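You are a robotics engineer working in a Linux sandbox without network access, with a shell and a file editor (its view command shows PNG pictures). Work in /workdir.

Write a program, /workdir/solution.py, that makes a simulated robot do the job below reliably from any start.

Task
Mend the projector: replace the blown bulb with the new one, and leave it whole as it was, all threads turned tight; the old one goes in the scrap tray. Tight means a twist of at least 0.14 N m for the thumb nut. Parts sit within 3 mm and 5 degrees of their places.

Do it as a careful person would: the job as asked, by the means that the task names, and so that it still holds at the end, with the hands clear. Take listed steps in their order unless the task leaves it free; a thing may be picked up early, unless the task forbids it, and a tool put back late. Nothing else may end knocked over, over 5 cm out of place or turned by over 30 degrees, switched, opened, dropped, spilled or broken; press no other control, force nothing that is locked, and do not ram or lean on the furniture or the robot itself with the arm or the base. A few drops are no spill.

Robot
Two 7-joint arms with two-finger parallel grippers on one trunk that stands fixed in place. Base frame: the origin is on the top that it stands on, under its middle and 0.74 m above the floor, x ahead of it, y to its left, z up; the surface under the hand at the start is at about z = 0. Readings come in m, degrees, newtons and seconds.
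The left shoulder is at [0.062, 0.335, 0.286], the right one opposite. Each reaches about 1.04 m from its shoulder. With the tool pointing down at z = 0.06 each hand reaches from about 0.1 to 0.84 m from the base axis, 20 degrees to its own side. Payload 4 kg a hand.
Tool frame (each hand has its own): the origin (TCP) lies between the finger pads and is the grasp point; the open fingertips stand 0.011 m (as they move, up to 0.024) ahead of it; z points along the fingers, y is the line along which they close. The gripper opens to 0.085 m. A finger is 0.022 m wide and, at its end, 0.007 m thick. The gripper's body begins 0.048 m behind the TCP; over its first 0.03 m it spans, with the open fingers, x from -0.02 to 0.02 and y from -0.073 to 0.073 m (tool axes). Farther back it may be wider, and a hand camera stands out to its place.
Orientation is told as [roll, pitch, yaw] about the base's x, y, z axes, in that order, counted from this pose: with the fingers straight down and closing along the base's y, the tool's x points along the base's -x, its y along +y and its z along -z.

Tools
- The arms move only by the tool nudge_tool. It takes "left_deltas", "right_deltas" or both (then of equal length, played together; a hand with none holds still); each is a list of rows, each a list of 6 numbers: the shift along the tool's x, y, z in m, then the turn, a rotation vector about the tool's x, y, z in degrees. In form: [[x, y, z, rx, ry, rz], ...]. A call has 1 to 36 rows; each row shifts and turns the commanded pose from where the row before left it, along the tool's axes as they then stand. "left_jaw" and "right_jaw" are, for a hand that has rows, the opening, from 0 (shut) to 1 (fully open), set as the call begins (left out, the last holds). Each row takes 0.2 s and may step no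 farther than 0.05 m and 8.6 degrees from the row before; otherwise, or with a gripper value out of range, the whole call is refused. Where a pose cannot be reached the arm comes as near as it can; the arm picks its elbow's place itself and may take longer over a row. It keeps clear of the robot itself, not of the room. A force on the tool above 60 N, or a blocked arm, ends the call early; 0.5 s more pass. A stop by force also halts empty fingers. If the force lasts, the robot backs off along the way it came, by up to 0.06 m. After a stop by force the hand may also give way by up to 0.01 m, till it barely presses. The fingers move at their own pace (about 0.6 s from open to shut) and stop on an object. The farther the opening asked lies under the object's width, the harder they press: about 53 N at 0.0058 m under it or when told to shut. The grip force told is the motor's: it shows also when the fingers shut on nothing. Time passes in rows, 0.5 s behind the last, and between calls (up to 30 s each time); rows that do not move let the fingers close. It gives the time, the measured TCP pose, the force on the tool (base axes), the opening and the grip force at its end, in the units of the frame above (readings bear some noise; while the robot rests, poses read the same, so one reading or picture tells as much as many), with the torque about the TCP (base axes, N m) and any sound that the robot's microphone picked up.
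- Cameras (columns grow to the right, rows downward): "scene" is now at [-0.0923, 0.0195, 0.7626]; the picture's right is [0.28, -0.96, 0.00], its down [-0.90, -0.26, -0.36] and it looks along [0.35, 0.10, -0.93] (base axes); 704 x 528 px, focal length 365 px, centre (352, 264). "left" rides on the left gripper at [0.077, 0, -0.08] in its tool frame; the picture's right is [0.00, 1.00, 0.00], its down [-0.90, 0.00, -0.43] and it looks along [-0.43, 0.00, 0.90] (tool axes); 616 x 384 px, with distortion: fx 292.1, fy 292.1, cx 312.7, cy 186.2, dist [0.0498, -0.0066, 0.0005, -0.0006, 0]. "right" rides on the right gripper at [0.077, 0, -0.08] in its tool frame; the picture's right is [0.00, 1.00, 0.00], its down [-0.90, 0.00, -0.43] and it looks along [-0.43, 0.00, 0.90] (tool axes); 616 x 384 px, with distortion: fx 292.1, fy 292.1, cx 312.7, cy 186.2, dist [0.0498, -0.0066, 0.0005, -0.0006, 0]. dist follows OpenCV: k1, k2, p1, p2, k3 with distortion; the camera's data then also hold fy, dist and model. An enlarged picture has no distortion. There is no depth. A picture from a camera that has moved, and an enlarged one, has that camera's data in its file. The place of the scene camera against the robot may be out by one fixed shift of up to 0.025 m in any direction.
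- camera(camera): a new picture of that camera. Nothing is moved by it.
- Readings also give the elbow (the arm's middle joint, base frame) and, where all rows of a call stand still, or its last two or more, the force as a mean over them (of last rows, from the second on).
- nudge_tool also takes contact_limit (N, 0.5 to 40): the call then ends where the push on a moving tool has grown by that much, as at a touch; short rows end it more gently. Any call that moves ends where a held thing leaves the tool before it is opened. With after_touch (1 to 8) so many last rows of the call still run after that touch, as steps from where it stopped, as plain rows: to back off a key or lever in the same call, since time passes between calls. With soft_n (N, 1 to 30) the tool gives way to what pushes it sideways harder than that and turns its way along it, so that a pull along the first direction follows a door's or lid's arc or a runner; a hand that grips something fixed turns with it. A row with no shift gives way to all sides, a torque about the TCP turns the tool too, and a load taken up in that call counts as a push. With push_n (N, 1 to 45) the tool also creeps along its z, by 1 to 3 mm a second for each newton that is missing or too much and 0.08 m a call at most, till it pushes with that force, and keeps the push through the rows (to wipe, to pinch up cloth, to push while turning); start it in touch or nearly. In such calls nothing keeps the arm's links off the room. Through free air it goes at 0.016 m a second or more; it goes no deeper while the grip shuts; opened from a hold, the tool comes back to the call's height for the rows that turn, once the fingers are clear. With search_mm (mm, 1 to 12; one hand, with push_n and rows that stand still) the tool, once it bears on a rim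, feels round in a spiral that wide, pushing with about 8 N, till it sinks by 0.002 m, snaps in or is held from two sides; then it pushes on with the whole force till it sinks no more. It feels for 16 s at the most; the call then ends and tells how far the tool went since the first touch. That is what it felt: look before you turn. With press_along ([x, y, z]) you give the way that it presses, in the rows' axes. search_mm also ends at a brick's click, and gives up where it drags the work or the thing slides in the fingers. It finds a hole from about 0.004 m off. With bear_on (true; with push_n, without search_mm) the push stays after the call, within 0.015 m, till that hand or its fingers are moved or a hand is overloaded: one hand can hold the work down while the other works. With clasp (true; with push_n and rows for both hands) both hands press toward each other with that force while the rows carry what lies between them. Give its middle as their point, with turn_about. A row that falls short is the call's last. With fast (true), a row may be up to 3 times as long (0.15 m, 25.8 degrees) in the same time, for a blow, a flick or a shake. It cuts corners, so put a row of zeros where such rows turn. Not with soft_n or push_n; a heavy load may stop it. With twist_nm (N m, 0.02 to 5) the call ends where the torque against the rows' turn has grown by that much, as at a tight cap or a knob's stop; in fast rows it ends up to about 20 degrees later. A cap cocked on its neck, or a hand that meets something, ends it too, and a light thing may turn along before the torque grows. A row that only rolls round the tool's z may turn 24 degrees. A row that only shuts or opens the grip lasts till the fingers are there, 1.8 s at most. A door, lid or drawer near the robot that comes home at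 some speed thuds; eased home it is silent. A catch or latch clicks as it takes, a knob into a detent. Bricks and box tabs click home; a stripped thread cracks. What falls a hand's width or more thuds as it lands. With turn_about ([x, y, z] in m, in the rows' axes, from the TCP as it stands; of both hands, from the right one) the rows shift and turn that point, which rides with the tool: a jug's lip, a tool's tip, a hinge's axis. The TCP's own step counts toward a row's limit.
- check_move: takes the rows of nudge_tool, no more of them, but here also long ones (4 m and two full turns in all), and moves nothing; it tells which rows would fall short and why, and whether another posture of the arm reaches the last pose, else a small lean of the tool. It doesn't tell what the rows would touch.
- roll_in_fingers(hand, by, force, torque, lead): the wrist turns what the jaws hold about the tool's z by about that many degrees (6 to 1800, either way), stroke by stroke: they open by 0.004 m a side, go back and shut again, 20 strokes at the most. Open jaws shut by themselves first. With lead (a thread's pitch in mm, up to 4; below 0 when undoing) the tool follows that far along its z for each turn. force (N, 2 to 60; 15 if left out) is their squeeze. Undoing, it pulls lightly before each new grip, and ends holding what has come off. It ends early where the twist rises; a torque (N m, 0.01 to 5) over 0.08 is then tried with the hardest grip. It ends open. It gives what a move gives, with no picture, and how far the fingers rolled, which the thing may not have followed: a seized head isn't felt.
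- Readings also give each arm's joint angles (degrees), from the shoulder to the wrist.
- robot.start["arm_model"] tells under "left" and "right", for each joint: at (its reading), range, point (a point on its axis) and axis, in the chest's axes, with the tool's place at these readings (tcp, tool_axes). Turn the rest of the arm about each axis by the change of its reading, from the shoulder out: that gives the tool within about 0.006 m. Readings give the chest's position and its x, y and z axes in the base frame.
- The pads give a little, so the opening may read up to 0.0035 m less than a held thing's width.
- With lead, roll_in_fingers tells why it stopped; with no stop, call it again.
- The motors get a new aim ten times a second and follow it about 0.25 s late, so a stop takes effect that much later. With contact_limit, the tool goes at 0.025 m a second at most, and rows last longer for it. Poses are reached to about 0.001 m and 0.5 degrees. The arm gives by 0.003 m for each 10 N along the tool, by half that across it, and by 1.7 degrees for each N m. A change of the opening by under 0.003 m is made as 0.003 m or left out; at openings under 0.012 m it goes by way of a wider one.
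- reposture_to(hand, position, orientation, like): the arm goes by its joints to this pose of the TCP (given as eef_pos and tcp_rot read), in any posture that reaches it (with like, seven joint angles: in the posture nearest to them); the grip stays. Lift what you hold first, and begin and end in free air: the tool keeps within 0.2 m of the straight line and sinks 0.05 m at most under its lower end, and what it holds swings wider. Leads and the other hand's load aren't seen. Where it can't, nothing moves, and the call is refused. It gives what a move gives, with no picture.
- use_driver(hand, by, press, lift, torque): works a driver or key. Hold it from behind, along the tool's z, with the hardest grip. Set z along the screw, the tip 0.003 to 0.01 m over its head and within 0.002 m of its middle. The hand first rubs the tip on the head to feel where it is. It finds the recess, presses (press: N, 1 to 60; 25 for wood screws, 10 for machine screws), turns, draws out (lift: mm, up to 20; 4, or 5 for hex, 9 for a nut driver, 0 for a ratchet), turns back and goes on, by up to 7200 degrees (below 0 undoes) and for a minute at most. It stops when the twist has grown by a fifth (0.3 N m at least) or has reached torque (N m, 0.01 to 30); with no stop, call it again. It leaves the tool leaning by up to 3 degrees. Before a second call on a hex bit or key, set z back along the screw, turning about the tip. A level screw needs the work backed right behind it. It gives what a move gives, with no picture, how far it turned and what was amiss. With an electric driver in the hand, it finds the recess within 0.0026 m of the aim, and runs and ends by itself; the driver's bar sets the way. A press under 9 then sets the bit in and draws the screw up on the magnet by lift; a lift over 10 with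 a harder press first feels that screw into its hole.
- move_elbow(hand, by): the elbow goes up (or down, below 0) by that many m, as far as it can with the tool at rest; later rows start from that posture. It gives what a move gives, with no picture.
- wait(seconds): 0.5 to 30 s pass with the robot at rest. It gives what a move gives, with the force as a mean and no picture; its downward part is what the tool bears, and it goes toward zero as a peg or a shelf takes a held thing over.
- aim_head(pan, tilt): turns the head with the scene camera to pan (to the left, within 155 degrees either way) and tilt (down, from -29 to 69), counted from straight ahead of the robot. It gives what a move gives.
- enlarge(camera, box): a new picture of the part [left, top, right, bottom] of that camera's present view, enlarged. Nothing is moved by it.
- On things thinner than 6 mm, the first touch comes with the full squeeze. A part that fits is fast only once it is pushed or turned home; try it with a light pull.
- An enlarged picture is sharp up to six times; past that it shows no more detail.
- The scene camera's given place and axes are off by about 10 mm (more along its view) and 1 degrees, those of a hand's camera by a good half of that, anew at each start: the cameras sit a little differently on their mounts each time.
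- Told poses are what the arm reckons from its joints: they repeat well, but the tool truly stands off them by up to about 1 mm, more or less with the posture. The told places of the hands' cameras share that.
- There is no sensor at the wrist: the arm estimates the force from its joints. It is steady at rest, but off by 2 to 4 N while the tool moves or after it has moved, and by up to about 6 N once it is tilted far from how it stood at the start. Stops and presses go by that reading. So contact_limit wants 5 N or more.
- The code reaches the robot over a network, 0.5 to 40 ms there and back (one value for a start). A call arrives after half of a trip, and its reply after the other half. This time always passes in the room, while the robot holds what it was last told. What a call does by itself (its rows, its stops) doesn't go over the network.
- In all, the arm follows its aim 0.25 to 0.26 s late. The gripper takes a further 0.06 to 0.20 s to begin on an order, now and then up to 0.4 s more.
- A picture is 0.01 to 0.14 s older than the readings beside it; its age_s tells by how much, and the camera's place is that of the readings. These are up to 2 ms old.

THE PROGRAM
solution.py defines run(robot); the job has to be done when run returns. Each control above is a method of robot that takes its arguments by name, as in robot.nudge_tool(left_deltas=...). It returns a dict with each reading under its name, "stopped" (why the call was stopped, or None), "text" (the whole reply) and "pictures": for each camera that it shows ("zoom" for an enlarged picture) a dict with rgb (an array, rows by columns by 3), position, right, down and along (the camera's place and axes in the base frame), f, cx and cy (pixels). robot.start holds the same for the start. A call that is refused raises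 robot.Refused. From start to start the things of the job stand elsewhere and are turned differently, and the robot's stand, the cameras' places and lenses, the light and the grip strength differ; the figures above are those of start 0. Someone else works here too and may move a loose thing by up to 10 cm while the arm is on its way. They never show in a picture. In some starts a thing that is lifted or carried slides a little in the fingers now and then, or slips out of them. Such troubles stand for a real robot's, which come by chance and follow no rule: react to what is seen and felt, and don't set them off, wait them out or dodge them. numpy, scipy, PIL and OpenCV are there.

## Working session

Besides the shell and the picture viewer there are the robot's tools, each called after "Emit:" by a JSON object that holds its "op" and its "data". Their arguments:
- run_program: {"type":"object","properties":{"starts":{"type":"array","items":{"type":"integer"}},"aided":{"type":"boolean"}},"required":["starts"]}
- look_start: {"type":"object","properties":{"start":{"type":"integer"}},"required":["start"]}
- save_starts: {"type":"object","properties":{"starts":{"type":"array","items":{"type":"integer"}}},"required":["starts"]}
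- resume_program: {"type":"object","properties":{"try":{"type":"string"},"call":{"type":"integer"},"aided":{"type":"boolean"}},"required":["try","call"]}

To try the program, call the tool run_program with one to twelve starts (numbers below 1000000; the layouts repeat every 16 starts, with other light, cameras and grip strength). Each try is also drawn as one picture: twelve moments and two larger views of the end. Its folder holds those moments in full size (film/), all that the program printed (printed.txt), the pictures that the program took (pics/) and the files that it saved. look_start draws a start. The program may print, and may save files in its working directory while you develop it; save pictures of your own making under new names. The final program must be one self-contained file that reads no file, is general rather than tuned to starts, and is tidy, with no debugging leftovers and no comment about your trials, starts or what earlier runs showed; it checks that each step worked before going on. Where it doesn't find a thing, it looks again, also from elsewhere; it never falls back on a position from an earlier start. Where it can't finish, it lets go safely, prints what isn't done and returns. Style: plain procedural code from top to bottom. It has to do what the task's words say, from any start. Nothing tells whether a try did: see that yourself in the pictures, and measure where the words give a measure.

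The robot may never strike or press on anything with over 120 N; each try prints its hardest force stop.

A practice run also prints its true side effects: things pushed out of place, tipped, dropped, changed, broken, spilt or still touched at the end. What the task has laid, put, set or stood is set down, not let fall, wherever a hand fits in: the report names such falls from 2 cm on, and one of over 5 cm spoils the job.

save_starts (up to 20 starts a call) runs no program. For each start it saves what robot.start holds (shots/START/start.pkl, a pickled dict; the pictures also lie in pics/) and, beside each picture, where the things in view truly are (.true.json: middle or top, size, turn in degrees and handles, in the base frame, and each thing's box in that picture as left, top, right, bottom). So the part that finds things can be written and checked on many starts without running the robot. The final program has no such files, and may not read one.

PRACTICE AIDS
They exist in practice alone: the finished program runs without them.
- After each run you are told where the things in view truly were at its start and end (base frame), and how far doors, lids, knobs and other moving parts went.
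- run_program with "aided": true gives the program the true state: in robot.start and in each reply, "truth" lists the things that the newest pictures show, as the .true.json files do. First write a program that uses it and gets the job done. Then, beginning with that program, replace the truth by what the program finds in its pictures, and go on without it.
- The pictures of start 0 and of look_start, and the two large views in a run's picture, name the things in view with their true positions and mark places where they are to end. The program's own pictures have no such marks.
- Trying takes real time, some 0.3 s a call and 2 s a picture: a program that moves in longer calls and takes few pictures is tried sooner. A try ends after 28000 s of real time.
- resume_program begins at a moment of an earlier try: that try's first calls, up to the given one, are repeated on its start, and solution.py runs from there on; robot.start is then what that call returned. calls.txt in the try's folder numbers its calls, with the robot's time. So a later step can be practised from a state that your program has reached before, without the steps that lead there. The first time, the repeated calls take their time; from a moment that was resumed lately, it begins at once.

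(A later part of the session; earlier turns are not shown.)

```bash
cd /workdir && ls && wc -l dev/*.py && cat mk.sh && cat dev/e_job.py
```

```text
dev
dev_bak1
dev_bak2
dev_bak3
dev_bak4
lg.sh
log.txt
mk.sh
mont.py
pics
pl.sh
pm.py
runs
shots
snaps.pkl
solution.py
start0
tw.py
   264 dev/a_motion.py
    37 dev/b0_view.py
    63 dev/b1_fit.py
   135 dev/b_things.py
   355 dev/c_sight.py
   475 dev/d_plan.py
    22 dev/e1.py
    24 dev/e2.py
    44 dev/e3.py
    46 dev/e4.py
    16 dev/e5.py
    32 dev/e6.py
    60 dev/e7.py
    21 dev/e8.py
   718 dev/e_job.py
    16 dev/geo.py
    26 dev/kin0.py
    49 dev/lib0.py
    38 dev/lib1.py
     5 dev/m1.py
    63 dev/off.py
    14 dev/t1.py
    25 dev/t10.py
    28 dev/t11.py
    15 dev/t12.py
    12 dev/t13.py
    19 dev/t14.py
    15 dev/t15.py
    28 dev/t16.py
    14 dev/t17.py
    21 dev/t18.py
     7 dev/t19.py
    53 dev/t2.py
    16 dev/t20.py
    14 dev/t21.py
    20 dev/t22.py
    15 dev/t23.py
    35 dev/t24.py
    14 dev/t25.py
    16 dev/t26.py
    15 dev/t27.py
    18 dev/t28.py
    20 dev/t29.py
    29 dev/t3.py
    23 dev/t30.py
    18 dev/t31.py
    53 dev/t32.py
    13 dev/t33.py
    31 dev/t34.py
    10 dev/t35.py
    24 dev/t36.py
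    14 dev/t37.py
    18 dev/t38.py
    19 dev/t39.py
    17 dev/t4.py
     6 dev/t40.py
    16 dev/t41.py
     9 dev/t42.py
     7 dev/t43.py
    12 dev/t44.py
    27 dev/t45.py
    11 dev/t46.py
    19 dev/t47.py
    16 dev/t48.py
    30 dev/t49.py
    17 dev/t5.py
     7 dev/t50.py
    12 dev/t51.py
    22 dev/t6.py
    11 dev/t7.py
    14 dev/t8.py
    59 dev/t9.py
    18 dev/t_fk.py
    13 dev/t_ik.py
    47 dev/x_collect.py
    25 dev/x_collect2.py
    34 dev/x_nut.py
    33 dev/z_drop.py
    75 dev/z_hook.py
    16 dev/z_probe.py
     9 dev/z_push.py
    10 dev/z_resume.py
  3787 total
#!/bin/bash
cd /workdir/dev
if [ "$1" = final ]; then cat a_motion.py b_things.py c_sight.py d_plan.py e_job.py > ../solution.py; else cat a_motion.py b_things.py c_sight.py d_plan.py e_job.py z_hook.py > ../solution.py; fi
cd ..; python -c "import solution" && python -m pyflakes solution.py 2>/dev/null; wc -l solution.py


# ----------------------------------------------------------------------------- going places


def travel(hand, pose, width=None):
    """Take a hand, with what it holds, through free air to a pose; the other one goes to rest first.
    If the jaws are to be set to a width, they travel at the narrower of the two openings."""
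    if rig["hand"] != hand:
        retire()
        rig["hand"] = hand
        set_projector(rig["projector by"].get(hand, where["projector"]))
    if width and width < reading(hand, "gripper_width") - 0.002:
        set_jaws(hand, width)
    gear, load = gripper_balls(float(reading(hand, "gripper_width"))), rig["load"]
    if load:
        gear = np.r_[gear, load_balls(load["name"], load["hold"])]
    try:
        stops = route(hand, pose, gear)
        for first, second in zip(stops, stops[1:]):
            for joints in np.linspace(first, second, int(np.abs(second - first).sum() / 150) + 2)[1:]:
                reposture(hand, links(hand, joints)[2], joints)
    except (NoWay, rig["robot"].Refused):
        rig["failed postures"][hand].append(posture(hand, pose))
        raise
    if width:
        set_jaws(hand, width)


def retire():
    if rig["hand"]:
        travel(rig["hand"], rest_pose(rig["hand"]))
        rig["hand"] = None


def true_up(hand, pose):
    """A short move to a pose; a hand that is not where it was sent reckons it from where it is."""
    if distance(measured(hand), aim(hand)) > 0.0012:
        rig["aim"][hand] = measured(hand)
    if np.abs(row_between(aim(hand), pose) / [0.0002, 0.0002, 0.0002, 0.2, 0.2, 0.2]).max() > 1:
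        move(hand, pose)


def feel_down(hand, height, force, stride):
    """Go straight down to a height. Returns how far above it a touch stopped the hand, or None."""
    goal = raised(aim(hand), height - aim(hand)[2, 3])
    if not move(hand, goal, stride=stride, contact_limit=force):
        return None
    return aim(hand)[2, 3] - height


def heard(sound):
    return sound in rig["now"]["text"]


# ----------------------------------------------------------------------------- looking about


def set_projector(pose):
    where["projector"] = pose
    where.update({name: home(name) for name in mounted})


def survey():
    """Find the things and map the room from the poses of rest."""
    retire()
    earlier = {}
    for hand in SIDE:
        behind = shift(-0.05) @ rest_pose(hand)
        reposture(hand, behind, posture(hand, behind))
        earlier[hand] = look(hand)
        move(hand, rest_pose(hand))
    command("aim_head", pan=0, tilt=69)
    views = {camera: look(camera) for camera in ("left", "right", "scene")}
    where.clear()
    for name in ("projector", "tray", "holder", "new bulb"):
        found = [(view, seek(view, name)) for view in views.values()]
        found = [(likeness(view, name, pose) - (view["camera"] == "scene"), pose)
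                 for view, pose in found if pose is not None]
        if found:
            where[name] = max(found, key=lambda match: match[0])[1]
        elif name == "projector":
            raise RuntimeError("the projector isn't in sight")
    set_projector(where["projector"])
    seen = seek(views["scene"], "projector")
    if seen is not None:
        rig["camera error"]["scene"][:3] += (where["projector"] - seen)[:3, 3] @ views["scene"]["mount"][:3, :3]
    map_room(views, earlier)


def circle_projector(hand):
    """Pictures of the projector from all round."""
    around, gear, views = surroundings(hand), gripper_balls(FULL_OPENING), []
    for swing, along, height in ((120, 1, 0.235), (40, -1, 0.3), (-40, 1, 0.3), (-120, -1, 0.235)):
        point = apply(where["projector"], [0.045 * along, 0, height])
        poses = [tool_pose(point, outward(hand, point) + swing + more) for more in (0, 25, -25)]
        pose = min(poses, key=lambda pose: effort(around, pose, gear))
        if effort(around, pose, gear) < np.inf:
            travel(hand, pose, FULL_OPENING)
            views.append(look(hand))
    if not views:
        raise RuntimeError("the %s hand has no room above the projector" % hand)
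    return views


def calibrate(hand):
    """Learn how a hand's camera sits on its mount, and where that hand finds the projector."""
    views = circle_projector(hand)
    found = [matches(view, "projector") for view in views]
    found = [best[0][1] for best in found if best and best[0][0] > SURE]
    if len(found) < 3:
        raise RuntimeError("the %s hand has too few views of the projector" % hand)
    middle = np.median([row_between(found[0], pose) for pose in found], axis=0)
    rig["projector by"][hand] = fit_projector(views, found[0] @ step(middle), camera_too=True)
    set_projector(rig["projector by"][hand])


def move_projector(pose):
    change = pose @ np.linalg.inv(where["projector"])
    rig["projector by"] = {hand: change @ seen for hand, seen in rig["projector by"].items()}
    set_projector(pose)


def sight_projector(view):
    """Follow the projector if a picture shows that it has been moved."""
    before = where["projector"]
    pose = fit([view], "projector", before, before, (0.005, 0.005, 0, 0, 0, 2))
    if likeness(view, "projector", pose) < SURE / 2:
        pose = seek(view, "projector")
    if pose is None:
        pose = seek(look("scene"), "projector")
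    if pose is not None and np.abs(row_between(before, pose) / [0.002, 0.002, 1, 1, 1, 2]).max() > 1:
        move_projector(pose)


def measure_projector():
    """Take the projector's place afresh and closely, as pulling and pressing may have shifted it."""
    views = circle_projector(rig["hand"] or serving_hands("hood")[0])
    sight_projector(views[-1])
    move_projector(fit_projector(views, where["projector"], camera_too=False))


def look_down_on(spot):
    """A picture from straight above a spot, or None if no hand has room there."""
    point, around = np.r_[spot[:2], 0.25], {hand: surroundings(hand) for hand in SIDE}
    cost, hand, heading = min(
        (effort(around[hand], tool_pose(point, heading), gripper_balls(FULL_OPENING), 0) + (hand != rig["hand"]),
         hand, heading) for hand in SIDE for heading in range(0, 360, 30))
    if cost > 6:
        return None
    travel(hand, tool_pose(point, heading), FULL_OPENING)
    return look(hand)


def viewpoints(near):
    """Fresh pictures from ever more places, beginning near a point."""
    if rig["hand"]:
        yield look(rig["hand"])
    yield look_down_on(near)
    yield look("scene")
    yield look(other(rig["hand"] or "left"))
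    spots = CELLS[5::20, 10::20][room["free"][5::20, 10::20] > 0]
    yield from map(look_down_on, sorted(spots, key=lambda spot: np.linalg.norm(spot[:2] - near[:2])))
    retire()
    for pan in (60, 130, -130, -60, 0):
        command("aim_head", pan=pan, tilt=69)
        yield look("scene")


def examine(name):
    """Look at a nut or the hood slantwise from several sides, to learn which way up it is."""
    point, size = where[name][:3, 3], np.linalg.norm(SHAPES[name]["half"])
    gear, height, tours = gripper_balls(FULL_OPENING), 0.11 + size, {}
    for hand in SIDE:
        around, others, tours[hand] = surroundings(hand), surroundings(hand, name), []
        for side in outward(hand, point) + np.array([-135, -45, 45, 135]):
            poses = [tool_pose(point, side + more) @ shift(back, 0, -up) for more in (0, 25, -25)
                     for back, up in ((0.8 * height - 0.01, height), (0.4 * height, height + 0.06),
                                      (0, height + 0.06))]
            costs = [effort(around, pose, gear, 0) + index % 3 + 6 * hidden(others, pose, point)
                     for index, pose in enumerate(poses)]
            if min(costs) < 6:
                tours[hand].append(poses[np.argmin(costs)])
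    hand, views = max(SIDE, key=lambda hand: len(tours[hand]) + 0.5 * (hand == rig["hand"])), []
    for pose in tours[hand]:
        travel(hand, pose, FULL_OPENING)
        views.append(look_closer(look(hand), point, min(4, 0.12 / size)))
    pose = attitude_seen(views, name, point) if views else where[name]
    if pose is None or taken(name, pose):
        doubt(name)
        raise RuntimeError("what looked like the %s is something else" % name)
    where[name] = pose


def find(name):
    """Search for a thing whose place isn't known."""
    if name in where:
        return
    for view in filter(None, viewpoints(rig["last seen"].get(name, where["projector"])[:3, 3])):
        pose = seek(view, name)
        if pose is not None:
            where[name] = pose
            if name == "hood" or name in NUTS:
                examine(name)
            return
    rig["false leads"].pop(name, None)
    raise RuntimeError("the %s can't be found" % name)


def lose(name):
    mounted.discard(name)
    if name in where:
        rig["last seen"][name] = where.pop(name)


def doubt(name):
    """Give up a thing's place; a place that has been given up twice is ruled out."""
    rig["false leads"].setdefault(name, []).append(where[name])
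    lose(name)


def sight(view, name):
    """Take a thing's place afresh from a near picture. Returns how it has moved."""
    before = where[name]
    if name in mounted:
        sight_projector(view)
        if SHAPES[name] is NUT and likeness(view, name, raised(home(name), rig["rise"][name])) < SURE / 3:
            lose(name)
            raise RuntimeError("the %s isn't on its post" % name)
        return where[name] @ np.linalg.inv(before)
    pose = fit_resting([view], name, before)
    expected = likeness(view, name, pose, lead=0) + (0.15 if distance(pose, before) < 0.006 else 0.05)
    score, pose = max([(expected, pose)] + matches(view, name, like=before), key=lambda match: match[0])
    if score < SURE:
        doubt(name)
        raise RuntimeError("the %s isn't where it was" % name)
    if not SHAPES[name]["round"] and pose[:3, 0] @ before[:3, 0] < 0:
        pose = pose @ HALF_TURN
    elif SHAPES[name]["round"] and abs(pose[2, 2]) > 0.8:
        pose = shift(*(pose - before)[:3, 3]) @ before
    where[name] = pose
    return pose @ np.linalg.inv(before)


def review(view):
    """Refine the places of the tray and the holder, where a picture shows them from near."""
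    for name in {"tray", "holder"} & set(where):
        if distance(camera_pose(view), where[name]) < 0.35:
            pose = fit_resting([view], name, where[name])
            if likeness(view, name, pose) > SURE:
                where[name] = pose


# ----------------------------------------------------------------------------- taking and setting down

SQUEEZE = 0.006


def give_up_grip(name):
    """Rise from a grip that has failed. Its posture is shunned from now on, and a loose thing is sought anew."""
    rig["failed postures"][rig["hand"]].append(reading(rig["hand"], "joint angles"))
    recover()
    if name not in mounted:
        lose(name)


def push_clear(name):
    """Push a cornered thing into the open with the shut fingertips."""
    push = plan_push(name)
    if push is None:
        return doubt(name)
    hand, start, stroke = push
    travel(hand, raised(start, HOVER), SHUT)
    if feel_down(hand, start[2, 3], 10, 0.01) is None:
        move(hand, stroke @ aim(hand), stride=0.004, contact_limit=12)
        where[name] = stroke @ where[name]
    give_up_grip(name)


def way_to_take(name, destination):
    """The plan for taking a thing. Where there is none, a loose thing is pushed clear for the next try."""
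    try:
        return plan(name, destination)
    except NoWay:
        if name not in mounted:
            push_clear(name)
        raise


def reach(name, choose):
    """Bring the open fingers round a thing, in the way (hand, width, tool pose) that choose gives."""
    for _ in range(5):
        find(name)
        hand, width, tool = choose()
        travel(hand, raised(tool, HOVER), width + SLACK)
        view = look(hand)
        goal = sight(view, name) @ tool
        review(view)
        if (distance(goal, tool) < 0.015 and np.linalg.norm(row_between(goal, tool)[3:]) < 10
                and effort(surroundings(hand, name), goal, gripper_balls(width + SLACK)) < np.inf):
            break
    else:
        raise RuntimeError("the %s doesn't stay in its place" % name)
    true_up(hand, raised(goal, HOVER))
    short = feel_down(hand, goal[2, 3], 10, 0.01)
    if short is not None and short > 0.003:
        give_up_grip(name)
        raise RuntimeError("the fingers met something %.0f mm above the %s" % (1000 * short, name))
    true_up(hand, goal)
    return hand, width


def grasp(hand, name, width, squeeze=SQUEEZE):
    opening = set_jaws(hand, width - squeeze)
    if not -0.0045 < opening - width < 0.003:
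        give_up_grip(name)
        raise RuntimeError("the fingers closed to %.1f mm on the %s" % (1000 * opening, name))


def lift(hand, name, width):
    """Take up what the fingers grip; from here on it is the hand's load."""
    start, pose, was_mounted = aim(hand), where[name], name in mounted
< truncated lines 429-448 >
... [raised(tool @ load["hold"], -slide) for slide in np.arange(0, 0.034, 0.002)]
        pose = max(slid, key=lambda pose: likeness(view, name, pose))
        load["hold"] = np.linalg.inv(tool) @ fit([view], name, pose, pose, (0.003, 0.001, 0.006, 0.5, 3, 0.5))


def pick_up(name, destination):
    hand, width = reach(name, lambda: way_to_take(name, destination))
    grasp(hand, name, width)
    lift(hand, name, width)


def bring(destination):
    """Carry the load to above the best of the goals at a destination, and return that goal."""
    load = rig["load"]
    name, hand = load["name"], load["hand"]
    start = raised(aim(hand), -lift_for(name))
    _, goal = best_goal(surroundings(hand, name), name, load["width"], load["hold"], start, destination(name))
    if goal is None:
        raise RuntimeError("there is no room to put the %s down" % name)
    travel(hand, raised(goal @ np.linalg.inv(load["hold"]), lift_for(name)))
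    return goal


def lower(goal):
    """Lower the load to its goal till it touches. Returns how far above the goal it came to rest."""
    watch_load()
    load = rig["load"]
    hand, tool = load["hand"], goal @ np.linalg.inv(load["hold"])
    for height, force, stride in ((0.015, 8, 0.005), (-0.008, 6, 0.002)):
        above = aim(hand)[2, 3] - tool[2, 3]
        if above > height:
            true_up(hand, raised(tool, above))
            if feel_down(hand, tool[2, 3] + height, force, stride) is not None:
                break
    watch_load()
    return (measured(hand) @ load["hold"])[2, 3] - goal[2, 3]


def let_go(pose):
    """Open the fingers and rise clear; the load is now at this pose."""
    load, rig["load"] = rig["load"], None
    where[load["name"]] = pose
    set_jaws(load["hand"], load["width"] + SLACK)
    move(load["hand"], raised(aim(load["hand"]), HOVER), stride=0.015)


def at_rest(name, pose):
    """The pose in which a thing comes to rest when it is let go at this one."""
    attitude = shift(*-pose[:3, 3]) @ pose
    if SHAPES[name]["round"] and abs(pose[2, 2]) < 0.95:
        attitude = turn("z", bearing(pose[:3, 2])) @ turn("y", 90)
    return shift(*pose[:2, 3], ground(name, pose[:3, 3])) @ grounded(name, attitude)


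def set_on_table():
    name, hand = rig["load"]["name"], rig["load"]["hand"]
    goal = bring(to_table)
    if lower(goal) > 0.02:
        rig["bad spots"].append(goal[:2, 3])
        raise RuntimeError("something is in the way of the %s on the table" % name)
    let_go(at_rest(name, goal))
    sight(look(hand), name)


def clear_away(name):
    """See to it that a part is off the projector and rests on the table."""
    find(name)
    if name in mounted or within("projector", where[name][:3, 3], 0.118, 0.075, 0.0235):
        pick_up(name, to_table)
        set_on_table()


def stand_up(name):
    """See to it that a part stands upright, where a hand that reaches the projector can take it from above."""
    for _ in range(5):
        find(name)
        around = {hand: surroundings(hand, name) for hand in serving_hands(name)}
        if upright(where[name]) and roomy_grips(around, name, grips(name, where[name])):
            return
        pick_up(name, to_table)
        set_on_table()
        lose(name)
    raise RuntimeError("the %s won't stand" % name)


# ----------------------------------------------------------------------------- the nuts

TIGHT = 0.3


def nut_grip(name, heading):
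    return top_grip(name, raised(home(name), rig["rise"][name]), heading)


def turning_room(name):
    """The hand with the widest room to turn a nut, and the two headings at the ends of that room."""
    gear, options = gripper_balls(NUT["width"] + 0.009), []
    for hand in SIDE:
        around = surroundings(hand, name)
        headings = outward(hand, home(name)[:3, 3]) + np.arange(-150, 151, 10)
        costs = np.array([effort(around, nut_grip(name, heading), gear) for heading in headings])
        for first, count in itertools.product(range(len(headings)), (21, 17, 13, 9, 5)):
            arc = costs[first:first + count]
            if len(arc) == count:
                options.append((arc.max() + 40 / count + 0.3 * (hand != rig["hand"]), hand,
                                headings[first], headings[first + count - 1]))
    cost, hand, low, high = min(options)
    if cost == np.inf:
        raise RuntimeError("no hand has room to turn the " + name)
    return hand, low, high


def reach_nut(name, sign):
    """Bring the open fingers round a nut, wound back for a stroke; returns the hand and the stroke."""
    hand, low, high = turning_room(name)
    reach(name, lambda: (hand, NUT["width"], nut_grip(name, (low + high) / 2)))
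    spin(hand, -sign * (high - low) / 2, width=NUT["width"] + 0.009)
    return hand, sign * (high - low)


def wind_back(hand, name, stroke):
    spin(hand, -stroke, width=NUT["width"] + 0.009)
    true_up(hand, nut_grip(name, bearing(aim(hand)[:3, 0])))


def comes_off(hand):
    """Pull lightly at what the fingers grip, to feel whether it follows."""
    start, before = aim(hand), measured(hand)[2, 3]
    move(hand, raised(start, 0.003))
    follows = measured(hand)[2, 3] - before > 0.002
    move(hand, start)
    return follows


def take_nut_off(name):
    if name not in mounted:
        return clear_away(name)
    hand, stroke = reach_nut(name, -1)
    turned_by = rig["rise"][name] / PITCH * 360
    while turned_by < 4000:
        grasp(hand, name, NUT["width"], squeeze=NUT["width"])
        rise = min(rig["rise"][name] - stroke / 360 * PITCH, THREAD)
        spin(hand, stroke, advance=rig["rise"][name] - rise)
        rig["rise"][name], turned_by = rise, turned_by - stroke
        if turned_by > 2100 and comes_off(hand):
            where[name] = raised(home(name), THREAD)
            lift(hand, name, NUT["width"])
            set_on_table()
            return
        wind_back(hand, name, stroke)
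    raise RuntimeError("the %s doesn't come off" % name)


def pull_tight(hand, name):
    """Turn a nut on by a short stroke. Returns whether it withstood the twist that makes it tight."""
    start = aim(hand)
    reply = command("roll_in_fingers", hand=hand, by=40, force=25, torque=TIGHT, lead=1000 * PITCH)
    rig["aim"][hand] = measured(hand)
    set_jaws(hand, NUT["width"] + 0.009)
    true_up(hand, start)
    return "torque asked" in (reply["stopped"] or "")


def seated(hand, name):
    """Feel with the fingertips whether the top of a nut is as low as it should be."""
    top = home(name)[2, 3] + NUT["half"][2] + fingertip(0.013)
    move(hand, raised(aim(hand), top + 0.012 - aim(hand)[2, 3]), stride=0.015)
    set_jaws(hand, 0.013)
    feel_down(hand, top - 0.005, 6, 0.002)
    above = measured(hand)[2, 3] - top
    move(hand, raised(aim(hand), HOVER), stride=0.015)
    return abs(above) < 0.003


def tighten(name):
    """Run a nut down with a soft grip, then pull it tight. Returns whether it sits tight on the hood."""
    hand, stroke = reach_nut(name, 1)
    turned_by = (THREAD - rig["rise"][name]) / PITCH * 360
    while turned_by < 4000:
        grasp(hand, name, NUT["width"], squeeze=0.004)
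        rise = max(rig["rise"][name] - stroke / 360 * PITCH, 0)
        move(hand, raised(aim(hand), -0.001))
        spin(hand, stroke, advance=rig["rise"][name] - rise)
        rig["rise"][name], turned_by = rise, turned_by + stroke
        wind_back(hand, name, stroke)
        if turned_by > 2400 and pull_tight(hand, name) and pull_tight(hand, name):
            return seated(hand, name)
    move(hand, raised(aim(hand), HOVER), stride=0.015)
    return False


def screw_on(name):
    put_on(name)
    if not tighten(name):
        take_nut_off(name)
        raise RuntimeError("the %s didn't run down its thread" % name)


# ----------------------------------------------------------------------------- the hood and the bulbs


def in_tray(name):
    return name in where and within("tray", where[name][:3, 3], 0.058, 0.043) and where[name][2, 3] < 0.028


def pull_out(hand, name):
    """Pull at a bulb, a little harder each time, till its socket lets go."""
    start, unloaded = aim(hand), reading(hand, "wrist_force")[2]
    hold = hold_in(measured(hand), name, BULB["width"])
    for height in np.arange(0.004, 0.033, 0.004):
        move(hand, raised(start, height), stride=0.002)
        if heard("pop") or (height > 0.01 and unloaded - reading(hand, "wrist_force")[2] < 7):
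            mounted.discard(name)
            where[name] = measured(hand) @ hold
            return
    move(hand, start, stride=0.002)
    raise RuntimeError("the %s sticks in its socket" % name)


def scrap(name):
    """See to it that the old bulb, from its socket or from wherever it lies, comes to lie in the tray."""
    for _ in range(4):
        find("tray")
        view = look_down_on(where["tray"][:3, 3])
        if view:
            sight(view, "tray")
        if name not in mounted:
            lose(name)
        find(name)
        if in_tray(name):
            return
        hand, width = reach(name, lambda: way_to_take(name, to_tray))
        grasp(hand, name, width, squeeze=width)
        if distance(where[name], home(name)) < 0.01:
            pull_out(hand, name)
        lift(hand, name, width)
        goal = bring(to_tray)
        moved = sight(look(hand), "tray") @ goal
        if lower(moved if distance(moved, goal) < 0.012 else bring(to_tray)) > 0.02:
            raise RuntimeError("the %s met something above the tray" % name)
        let_go(at_rest(name, moved))
    raise RuntimeError("the %s doesn't stay in the tray" % name)


def feel_for_hole(goal, radius):
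    """Feel about with the load for the way in. Returns the goal, shifted to where the load sank."""
    hand = rig["load"]["hand"]
    down, before = aim(hand)[:3, :3].T @ [0, 0, -1], measured(hand)[2, 3]
    command("nudge_tool", **{hand + "_deltas": [[0.0] * 6]}, push_n=8, search_mm=radius,
            press_along=down.round(3).tolist())
    rig["aim"][hand] = measured(hand)
    if before - measured(hand)[2, 3] < 0.002:
        move(hand, raised(aim(hand), 0.003))
        return goal
    return shift(*(measured(hand) @ rig["load"]["hold"] - goal)[:2, 3]) @ goal


def press_home(hand):
    """Press the bulb down till it snaps in; if that isn't heard, try it with a light pull."""
    set_jaws(hand, 0)
    for _ in range(14):
        move(hand, raised(aim(hand), -0.002))
        snapped = heard("snap")
        if snapped or reading(hand, "wrist_force")[2] > 49:
            break
    move(hand, raised(aim(hand), measured(hand)[2, 3] - aim(hand)[2, 3]))
    if not snapped and comes_off(hand):
        raise RuntimeError("the bulb hasn't snapped in")


def put_on(name):
    """Put a part in its place on the projector."""
    if name in mounted:
        return
    stand_up(name)
    measure_projector()
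    pick_up(name, to_projector)
    goal = bring(to_projector)
    if SHAPES[name] is NUT:
        goal, rig["rise"][name] = raised(goal, THREAD), THREAD
    allowed, above = 0.0095 if name == "new bulb" else 0.0035, lower(goal)
    for radius, doubtful in ((4, 0.0008 if name in NUTS else allowed), (4, allowed), (6, allowed)):
        if above > doubtful:
            goal = feel_for_hole(goal, radius)
            above = lower(goal)
    if name in NUTS and above < -0.003:
        rig["load"]["hold"] = rig["load"]["hold"] @ turn("y", 180)
        raise RuntimeError("the %s finds no thread, so it must be upside down" % name)
    if not -0.005 < above < allowed:
        raise RuntimeError("the %s stands %.0f mm off its place" % (name, 1000 * above))
    if name == "new bulb":
        press_home(rig["load"]["hand"])
    let_go(home(name))
    mounted.add(name)


# ----------------------------------------------------------------------------- the job


def recover():
    """After a trouble: rise clear, and set down what the hand still holds."""
    hand, load = rig["hand"], rig["load"]
    if hand is None:
        return
    command("wait", seconds=1.0)
    rig["aim"][hand] = measured(hand)
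    opening = float(reading(hand, "gripper_width"))
    if load and opening < load["width"] - 0.0045:
        rig["last seen"][load["name"]] = measured(hand) @ load["hold"]
        rig["load"] = load = None
    if not load and reading(hand, "grasp_force") > 5:
        set_jaws(hand, opening + SLACK)
    around, gear = surroundings(hand), gripper_balls(opening)
    for height in np.arange(0, 0.13, 0.02):
        joints = posture(hand, raised(aim(hand), height + 0.02))
        if joints is None or gaps(around, joints, gear).min() > 0.08:
            break
    move(hand, raised(aim(hand), height), stride=0.01, contact_limit=20)
    if load:
        set_on_table()


def let_go_here():
    """Lower a load that can't be taken anywhere onto what is under it."""
    if rig["load"]:
        hand = rig["load"]["hand"]
        feel_down(hand, 0.0, 8, 0.005)
        let_go(measured(hand) @ rig["load"]["hold"])


def attempt(action, *arguments):
    """Carry out a step, beginning it anew after each trouble. Returns whether it got done."""
    for count in range(12):
        try:
            if count:
                recover()
            action(*arguments)
            return True
        except (RuntimeError, rig["robot"].Refused) as trouble:
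            print("Trouble:", trouble)
    return False


STEPS = [
    ("find the projector", survey),
    ("set the left camera", calibrate, "left"),
    ("set the right camera", calibrate, "right"),
    ("find the things", survey),
    ("stand the new bulb up", stand_up, "new bulb"),
    ("take the front nut off", take_nut_off, "front nut"),
    ("take the rear nut off", take_nut_off, "rear nut"),
    ("take the hood off", clear_away, "hood"),
    ("lay the old bulb in the tray", scrap, "old bulb"),
    ("push the new bulb in", put_on, "new bulb"),
    ("put the hood on", put_on, "hood"),
    ("screw the front nut tight", screw_on, "front nut"),
    ("screw the rear nut tight", screw_on, "rear nut"),
    ("see that the old bulb is still in the tray", scrap, "old bulb"),
    ("take the hands away", retire)]


def run(robot):
    rig.update({"robot": robot, "now": robot.start, "hand": None, "load": None, "cast": {}, "false leads": {},
                "last seen": {}, "projector by": {}, "bad spots": [], "rise": {"front nut": 0.0, "rear nut": 0.0},
                "failed postures": {hand: [] for hand in SIDE},
                "camera error": {camera: np.zeros(6) for camera in ("left", "right", "scene")}})
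    rig["aim"] = {hand: measured(hand) for hand in SIDE}
    mounted.clear()
    mounted.update(("front nut", "rear nut", "hood", "old bulb"))
    for index, (_, action, *arguments) in enumerate(STEPS):
        if not attempt(action, *arguments):
            if not attempt(recover):
                attempt(let_go_here)
            attempt(retire)
            print("Not done:", "; ".join(what for what, *_ in STEPS[index:-1]))
            return
    print("The projector is mended.")
```

```bash
cd /workdir && sed -n 322,352p dev/e_job.py && cat dev/a_motion.py && cat /tmp/sub.py
```

```text
    start, pose, was_mounted = aim(hand), where[name], name in mounted
    rig["load"] = {"name": name, "hand": hand, "width": width, "hold": hold_in(measured(hand), name, width)}
    lose(name)
    if move(hand, raised(start, lift_for(name)), stride=0.005, contact_limit=15):
        move(hand, start, stride=0.005, contact_limit=15)
        let_go(pose)
        if was_mounted:
            mounted.add(name)
        raise RuntimeError("the %s sticks" % name)
    watch_load()


def watch_load():
    """Check that the load is still there; of the hood, see how far it has slid down in the fingers."""
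    load = rig["load"]
    name, hand = load["name"], load["hand"]
    if reading(hand, "gripper_width") < load["width"] - 0.0045:
        raise RuntimeError("the %s has slipped out" % name)
    if name == "hood":
        view, tool = look(hand), measured(hand)
        slid = [raised(tool @ load["hold"], -slide) for slide in np.arange(0, 0.034, 0.002)]
        pose = max(slid, key=lambda pose: likeness(view, name, pose))
        load["hold"] = np.linalg.inv(tool) @ fit([view], name, pose, pose, (0.003, 0.001, 0.006, 0.5, 3, 0.5))


def pick_up(name, destination):
    hand, width = reach(name, lambda: way_to_take(name, destination))
    grasp(hand, name, width)
    lift(hand, name, width)


"""Mend the projector: nuts off, hood off, old bulb to the tray, new bulb in, hood on, nuts tight.

Lengths are in m, angles in degrees, and poses are 4 x 4 matrices in the base frame.
A step that goes wrong raises RuntimeError; it is then begun again from a fresh look.
"""
import heapq
import itertools

import cv2
import numpy as np
from scipy.optimize import least_squares
from scipy.spatial.distance import cdist
from scipy.spatial.transform import Rotation

# ----------------------------------------------------------------------------- poses

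FINGERS_DOWN = np.diag([1.0, -1.0, -1.0, 1.0])
HALF_TURN = np.diag([-1.0, -1.0, 1.0, 1.0])


def shift(x=0.0, y=0.0, z=0.0):
    pose = np.eye(4)
    pose[:3, 3] = x, y, z
    return pose


def turn(axis, degrees):
    i, j = {"x": (1, 2), "y": (2, 0), "z": (0, 1)}[axis]
    cos, sin = np.cos(np.radians(degrees)), np.sin(np.radians(degrees))
    pose = np.eye(4)
    pose[i, i], pose[i, j], pose[j, i], pose[j, j] = cos, -sin, sin, cos
    return pose


def step(row):
    """The pose change of a row: a shift, then a rotation vector."""
    pose = shift(*row[:3])
    pose[:3, :3] = cv2.Rodrigues(np.radians(np.array(row[3:], float)))[0]
    return pose


def row_between(first, second):
    change = np.linalg.inv(first) @ second
    return np.r_[change[:3, 3], Rotation.from_matrix(change[:3, :3]).as_rotvec(degrees=True)]


def apply(pose, points):
    return np.asarray(points) @ pose[:3, :3].T + pose[:3, 3]


def bearing(vector):
    return np.degrees(np.arctan2(vector[1], vector[0]))


def distance(first, second):
    return np.linalg.norm(first[:3, 3] - second[:3, 3])


def raised(pose, height):
    return shift(z=height) @ pose


def tool_pose(point, heading, lean=0.0):
    """Fingers down at a point, the camera toward the heading; a lean above 0 lowers the camera."""
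    return shift(*point) @ turn("z", heading) @ turn("y", lean) @ FINGERS_DOWN


# ----------------------------------------------------------------------------- the arms

SIDE = {"left": 1, "right": -1}
UPPER_ARM, FOREARM, WRIST_TO_TCP = 0.421, 0.3145, 0.3095
JOINT_LIMITS = np.array([170, 120, 170, 142, 170, 113, 170])
FULL_OPENING = 0.085
HAND_CAMERA = (0.077, 0, -0.08)

rig = {}


def shoulder(hand):
    return np.array([0.06, 0.33 * SIDE[hand], 0.286])


def other(hand):
    return "left" if hand == "right" else "right"


def outward(hand, point):
    """The heading at which the last joint is in the middle of its range."""
    return bearing(np.asarray(point)[:2] - shoulder(hand)[:2])


def links(hand, joints):
    """Elbow, wrist and tool pose at these joint angles."""
    side = SIDE[hand]
    elbow = (shift(*shoulder(hand)) @ turn("z", -side * joints[0]) @ turn("y", joints[1])
             @ shift(z=UPPER_ARM))
    wrist = elbow @ turn("z", side * joints[2]) @ turn("y", joints[3]) @ shift(z=FOREARM)
    tool = (wrist @ turn("z", side * joints[4]) @ turn("y", joints[5]) @ turn("z", side * joints[6])
            @ shift(z=WRIST_TO_TCP) @ HALF_TURN)
    return elbow[:3, 3], wrist[:3, 3], tool


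def posture(hand, pose, like=np.zeros(7)):
    """Joint angles for a tool pose with the elbow straight up, or None if it is out of reach."""
    span = pose[:3, 3] - WRIST_TO_TCP * pose[:3, 2] - shoulder(hand)
    length = np.linalg.norm(span)
    if not 0.2 < length < UPPER_ARM + FOREARM - 0.015 or np.hypot(span[0], span[1]) < 0.1:
        return None
    bend = np.arccos((length ** 2 - UPPER_ARM ** 2 - FOREARM ** 2) / (2 * UPPER_ARM * FOREARM))
    tip = np.arccos(span[2] / length) - np.arcsin(FOREARM * np.sin(bend) / length)
    swing, tip, bend = bearing(span), np.degrees(tip), np.degrees(bend)
    hand_turn = (turn("z", swing) @ turn("y", tip + bend)).T @ pose @ HALF_TURN
    options = []
    for flip in (0, 180):
        roll = (bearing(hand_turn[:3, 2]) + flip + 180) % 360 - 180
        rest = turn("z", -roll) @ hand_turn
        pitch = np.degrees(np.arctan2(rest[0, 2], rest[2, 2]))
        spin = bearing((turn("y", -pitch) @ rest)[:3, 0])
        side = SIDE[hand]
        joints = np.array([-side * swing, tip, 0, bend, side * roll, pitch, side * spin])
        if abs(swing) < 125 and (np.abs(joints) < JOINT_LIMITS).all():
            options.append(joints)
    return min(options, key=lambda q: abs(q[4]) + 0.5 * abs(q[4] - like[4]), default=None)


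def fingertip(width):
    """How far the fingertips stand ahead of the TCP at this opening."""
    return np.sqrt(0.0572 ** 2 - (width / 2 - 0.005) ** 2) - 0.0328


def finger_balls(width):
    """Balls (x, y, z, radius) in the tool frame that cover both fingers."""
    pad, tip = width / 2, fingertip(width)
    quarter = [(0.0075, pad + 0.0035, tip - 0.0035, 0.005), (0.0075, pad + 0.0035, tip - 0.012, 0.005),
               (0.0075, pad + 0.005, tip - 0.022, 0.007), (0.0065, pad + 0.01, tip - 0.036, 0.011),
               (0.0065, pad + 0.0255, tip - 0.051, 0.011), (0.013, pad + 0.006, tip - 0.048, 0.009),
               (0.005, pad / 2 + 0.04, -0.056, 0.016), (0.004, 0.054, -0.078, 0.02)]
    return np.array([(a * x, b * y, z, r) for x, y, z, r in quarter for a in (1, -1) for b in (1, -1)])


HAND_BALLS = np.array([
    (0, 0.02, -0.073, 0.029), (0, -0.02, -0.073, 0.029), (0, 0, -0.11, 0.048), (0, 0, -0.15, 0.052),
    (-0.04, 0, -0.107, 0.033), (0.072, 0.01, -0.092, 0.031), (0.072, -0.01, -0.092, 0.031),
    (0.048, 0.025, -0.175, 0.036), (0.048, -0.025, -0.175, 0.036), (0, 0, -0.2, 0.058),
    (0, 0, -0.25, 0.06), (0, 0, -0.31, 0.068)])
MAST_BALLS = np.array([(-0.01 - 0.105 * t, 0, 0.13 + 0.47 * t, 0.03) for t in np.linspace(-0.1, 1.1, 20)]
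                      + [(-0.11, 0, 0.76, 0.1)])


def placed(pose, balls):
    return np.c_[apply(pose, balls[:, :3]), balls[:, 3]]


def rod(start, end, radius, count):
    return np.c_[np.linspace(start, end, count), np.full(count, radius)]


def column_balls(hand):
    return rod(shoulder(hand) * [1, 1, 0], shoulder(hand), 0.048, 13)


def arm_balls(hand, joints):
    elbow, wrist, _ = links(hand, joints)
    return np.r_[rod(shoulder(hand), elbow, 0.068, 8), rod(elbow, wrist, 0.064, 6)]


def robot_balls(hand):
    """Balls that cover one whole arm as it stands."""
    gripper = np.r_[HAND_BALLS, finger_balls(reading(hand, "gripper_width"))]
    return np.r_[column_balls(hand), arm_balls(hand, reading(hand, "joint angles")),
                 placed(measured(hand), gripper)]


# ----------------------------------------------------------------------------- commands


def command(name, **arguments):
    reply = getattr(rig["robot"], name)(**arguments)
    if "clock" in reply:
        rig["now"] = reply
    return reply


def reading(hand, name):
    return np.array(rig["now"][hand + "_" + name])


def measured(hand):
    pose = shift(*reading(hand, "eef_pos"))
    angles = Rotation.from_euler("xyz", reading(hand, "tcp_rot"), degrees=True)
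    pose[:3, :3] = angles.as_matrix() @ np.diag([-1.0, 1.0, -1.0])
    return pose


def aim(hand):
    """The pose that the hand was last told to take."""
    return rig["aim"][hand]


def rows_through(hand, poses):
    """Rows from the present aim through these poses, as finely rounded as the robot takes them."""
    rows, at = [], aim(hand)
    for pose in poses:
        row = row_between(at, pose)
        rows.append(np.r_[row[:3].round(4), row[3:].round(1)].tolist())
        at = at @ step(rows[-1])
    return rows, at


def stopped_as_asked(hand, reply):
    """True for a stop by a touch that was asked for; any other stop is a trouble."""
    why = reply["stopped"] or ("out of reach" if "out of reach" in reply["text"] else None)
    if why:
        rig["aim"][hand] = measured(hand)
        if "asked" not in why:
            raise RuntimeError("the %s hand stopped: %s" % (hand, why))
    return bool(why)


def play(hand, poses, width=None, **limits):
    """Move through the poses, a row each. Returns whether one of the limits ended the move."""
    for first in range(0, len(poses), 36):
        rows, end = rows_through(hand, poses[first:first + 36])
        arguments = {hand + "_deltas": rows, **limits}
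        if width is not None:
            arguments[hand + "_jaw"] = float(np.clip(width / FULL_OPENING, 0, 1))
        reply = command("nudge_tool", **arguments)
        rig["aim"][hand] = end
        if stopped_as_asked(hand, reply):
            return True
    return False


def line(first, second, stride=0.03, sweep=8.0):
    row = row_between(first, second)
    count = int(np.ceil(max(1, np.linalg.norm(row[:3]) / stride, np.linalg.norm(row[3:]) / sweep)))
    return [first @ step(row * (i + 1) / count) for i in range(count)]


def move(hand, pose, width=None, stride=0.03, **limits):
    return play(hand, line(aim(hand), pose, stride), width, **limits)


def set_jaws(hand, width):
    play(hand, [aim(hand)], width)
    return float(reading(hand, "gripper_width"))


def spin(hand, degrees, advance=0.0, width=None, per_row=12.0, **limits):
    """Turn about the tool's z while advancing along it; the jaws are set before the turn."""
    count = int(np.ceil(abs(degrees) / per_row))
    parts = np.arange(0 if width is not None else 1, count + 1) / count
    poses = [aim(hand) @ shift(z=advance * part) @ turn("z", degrees * part) for part in parts]
    return play(hand, poses, width, **limits)


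def reposture(hand, pose, joints):
    angles = Rotation.from_matrix(pose[:3, :3] @ np.diag([-1.0, 1.0, -1.0])).as_euler("xyz", degrees=True)
    reply = command("reposture_to", hand=hand, position=pose[:3, 3].round(4).tolist(),
                    orientation=angles.round(2).tolist(), like=joints.round(1).tolist())
    rig["aim"][hand] = pose
    stopped_as_asked(hand, reply)


def sub(f,a,b):
    f='/workdir/dev/'+f; s=open(f).read(); assert s.count(a)==1,(f,a,s.count(a)); open(f,'w').write(s.replace(a,b))
def cut(f,a,b,new):
    f='/workdir/dev/'+f; s=open(f).read(); i=s.index(a); j=s.index(b,i) if b else len(s); open(f,'w').write(s[:i]+new+s[j:])
```

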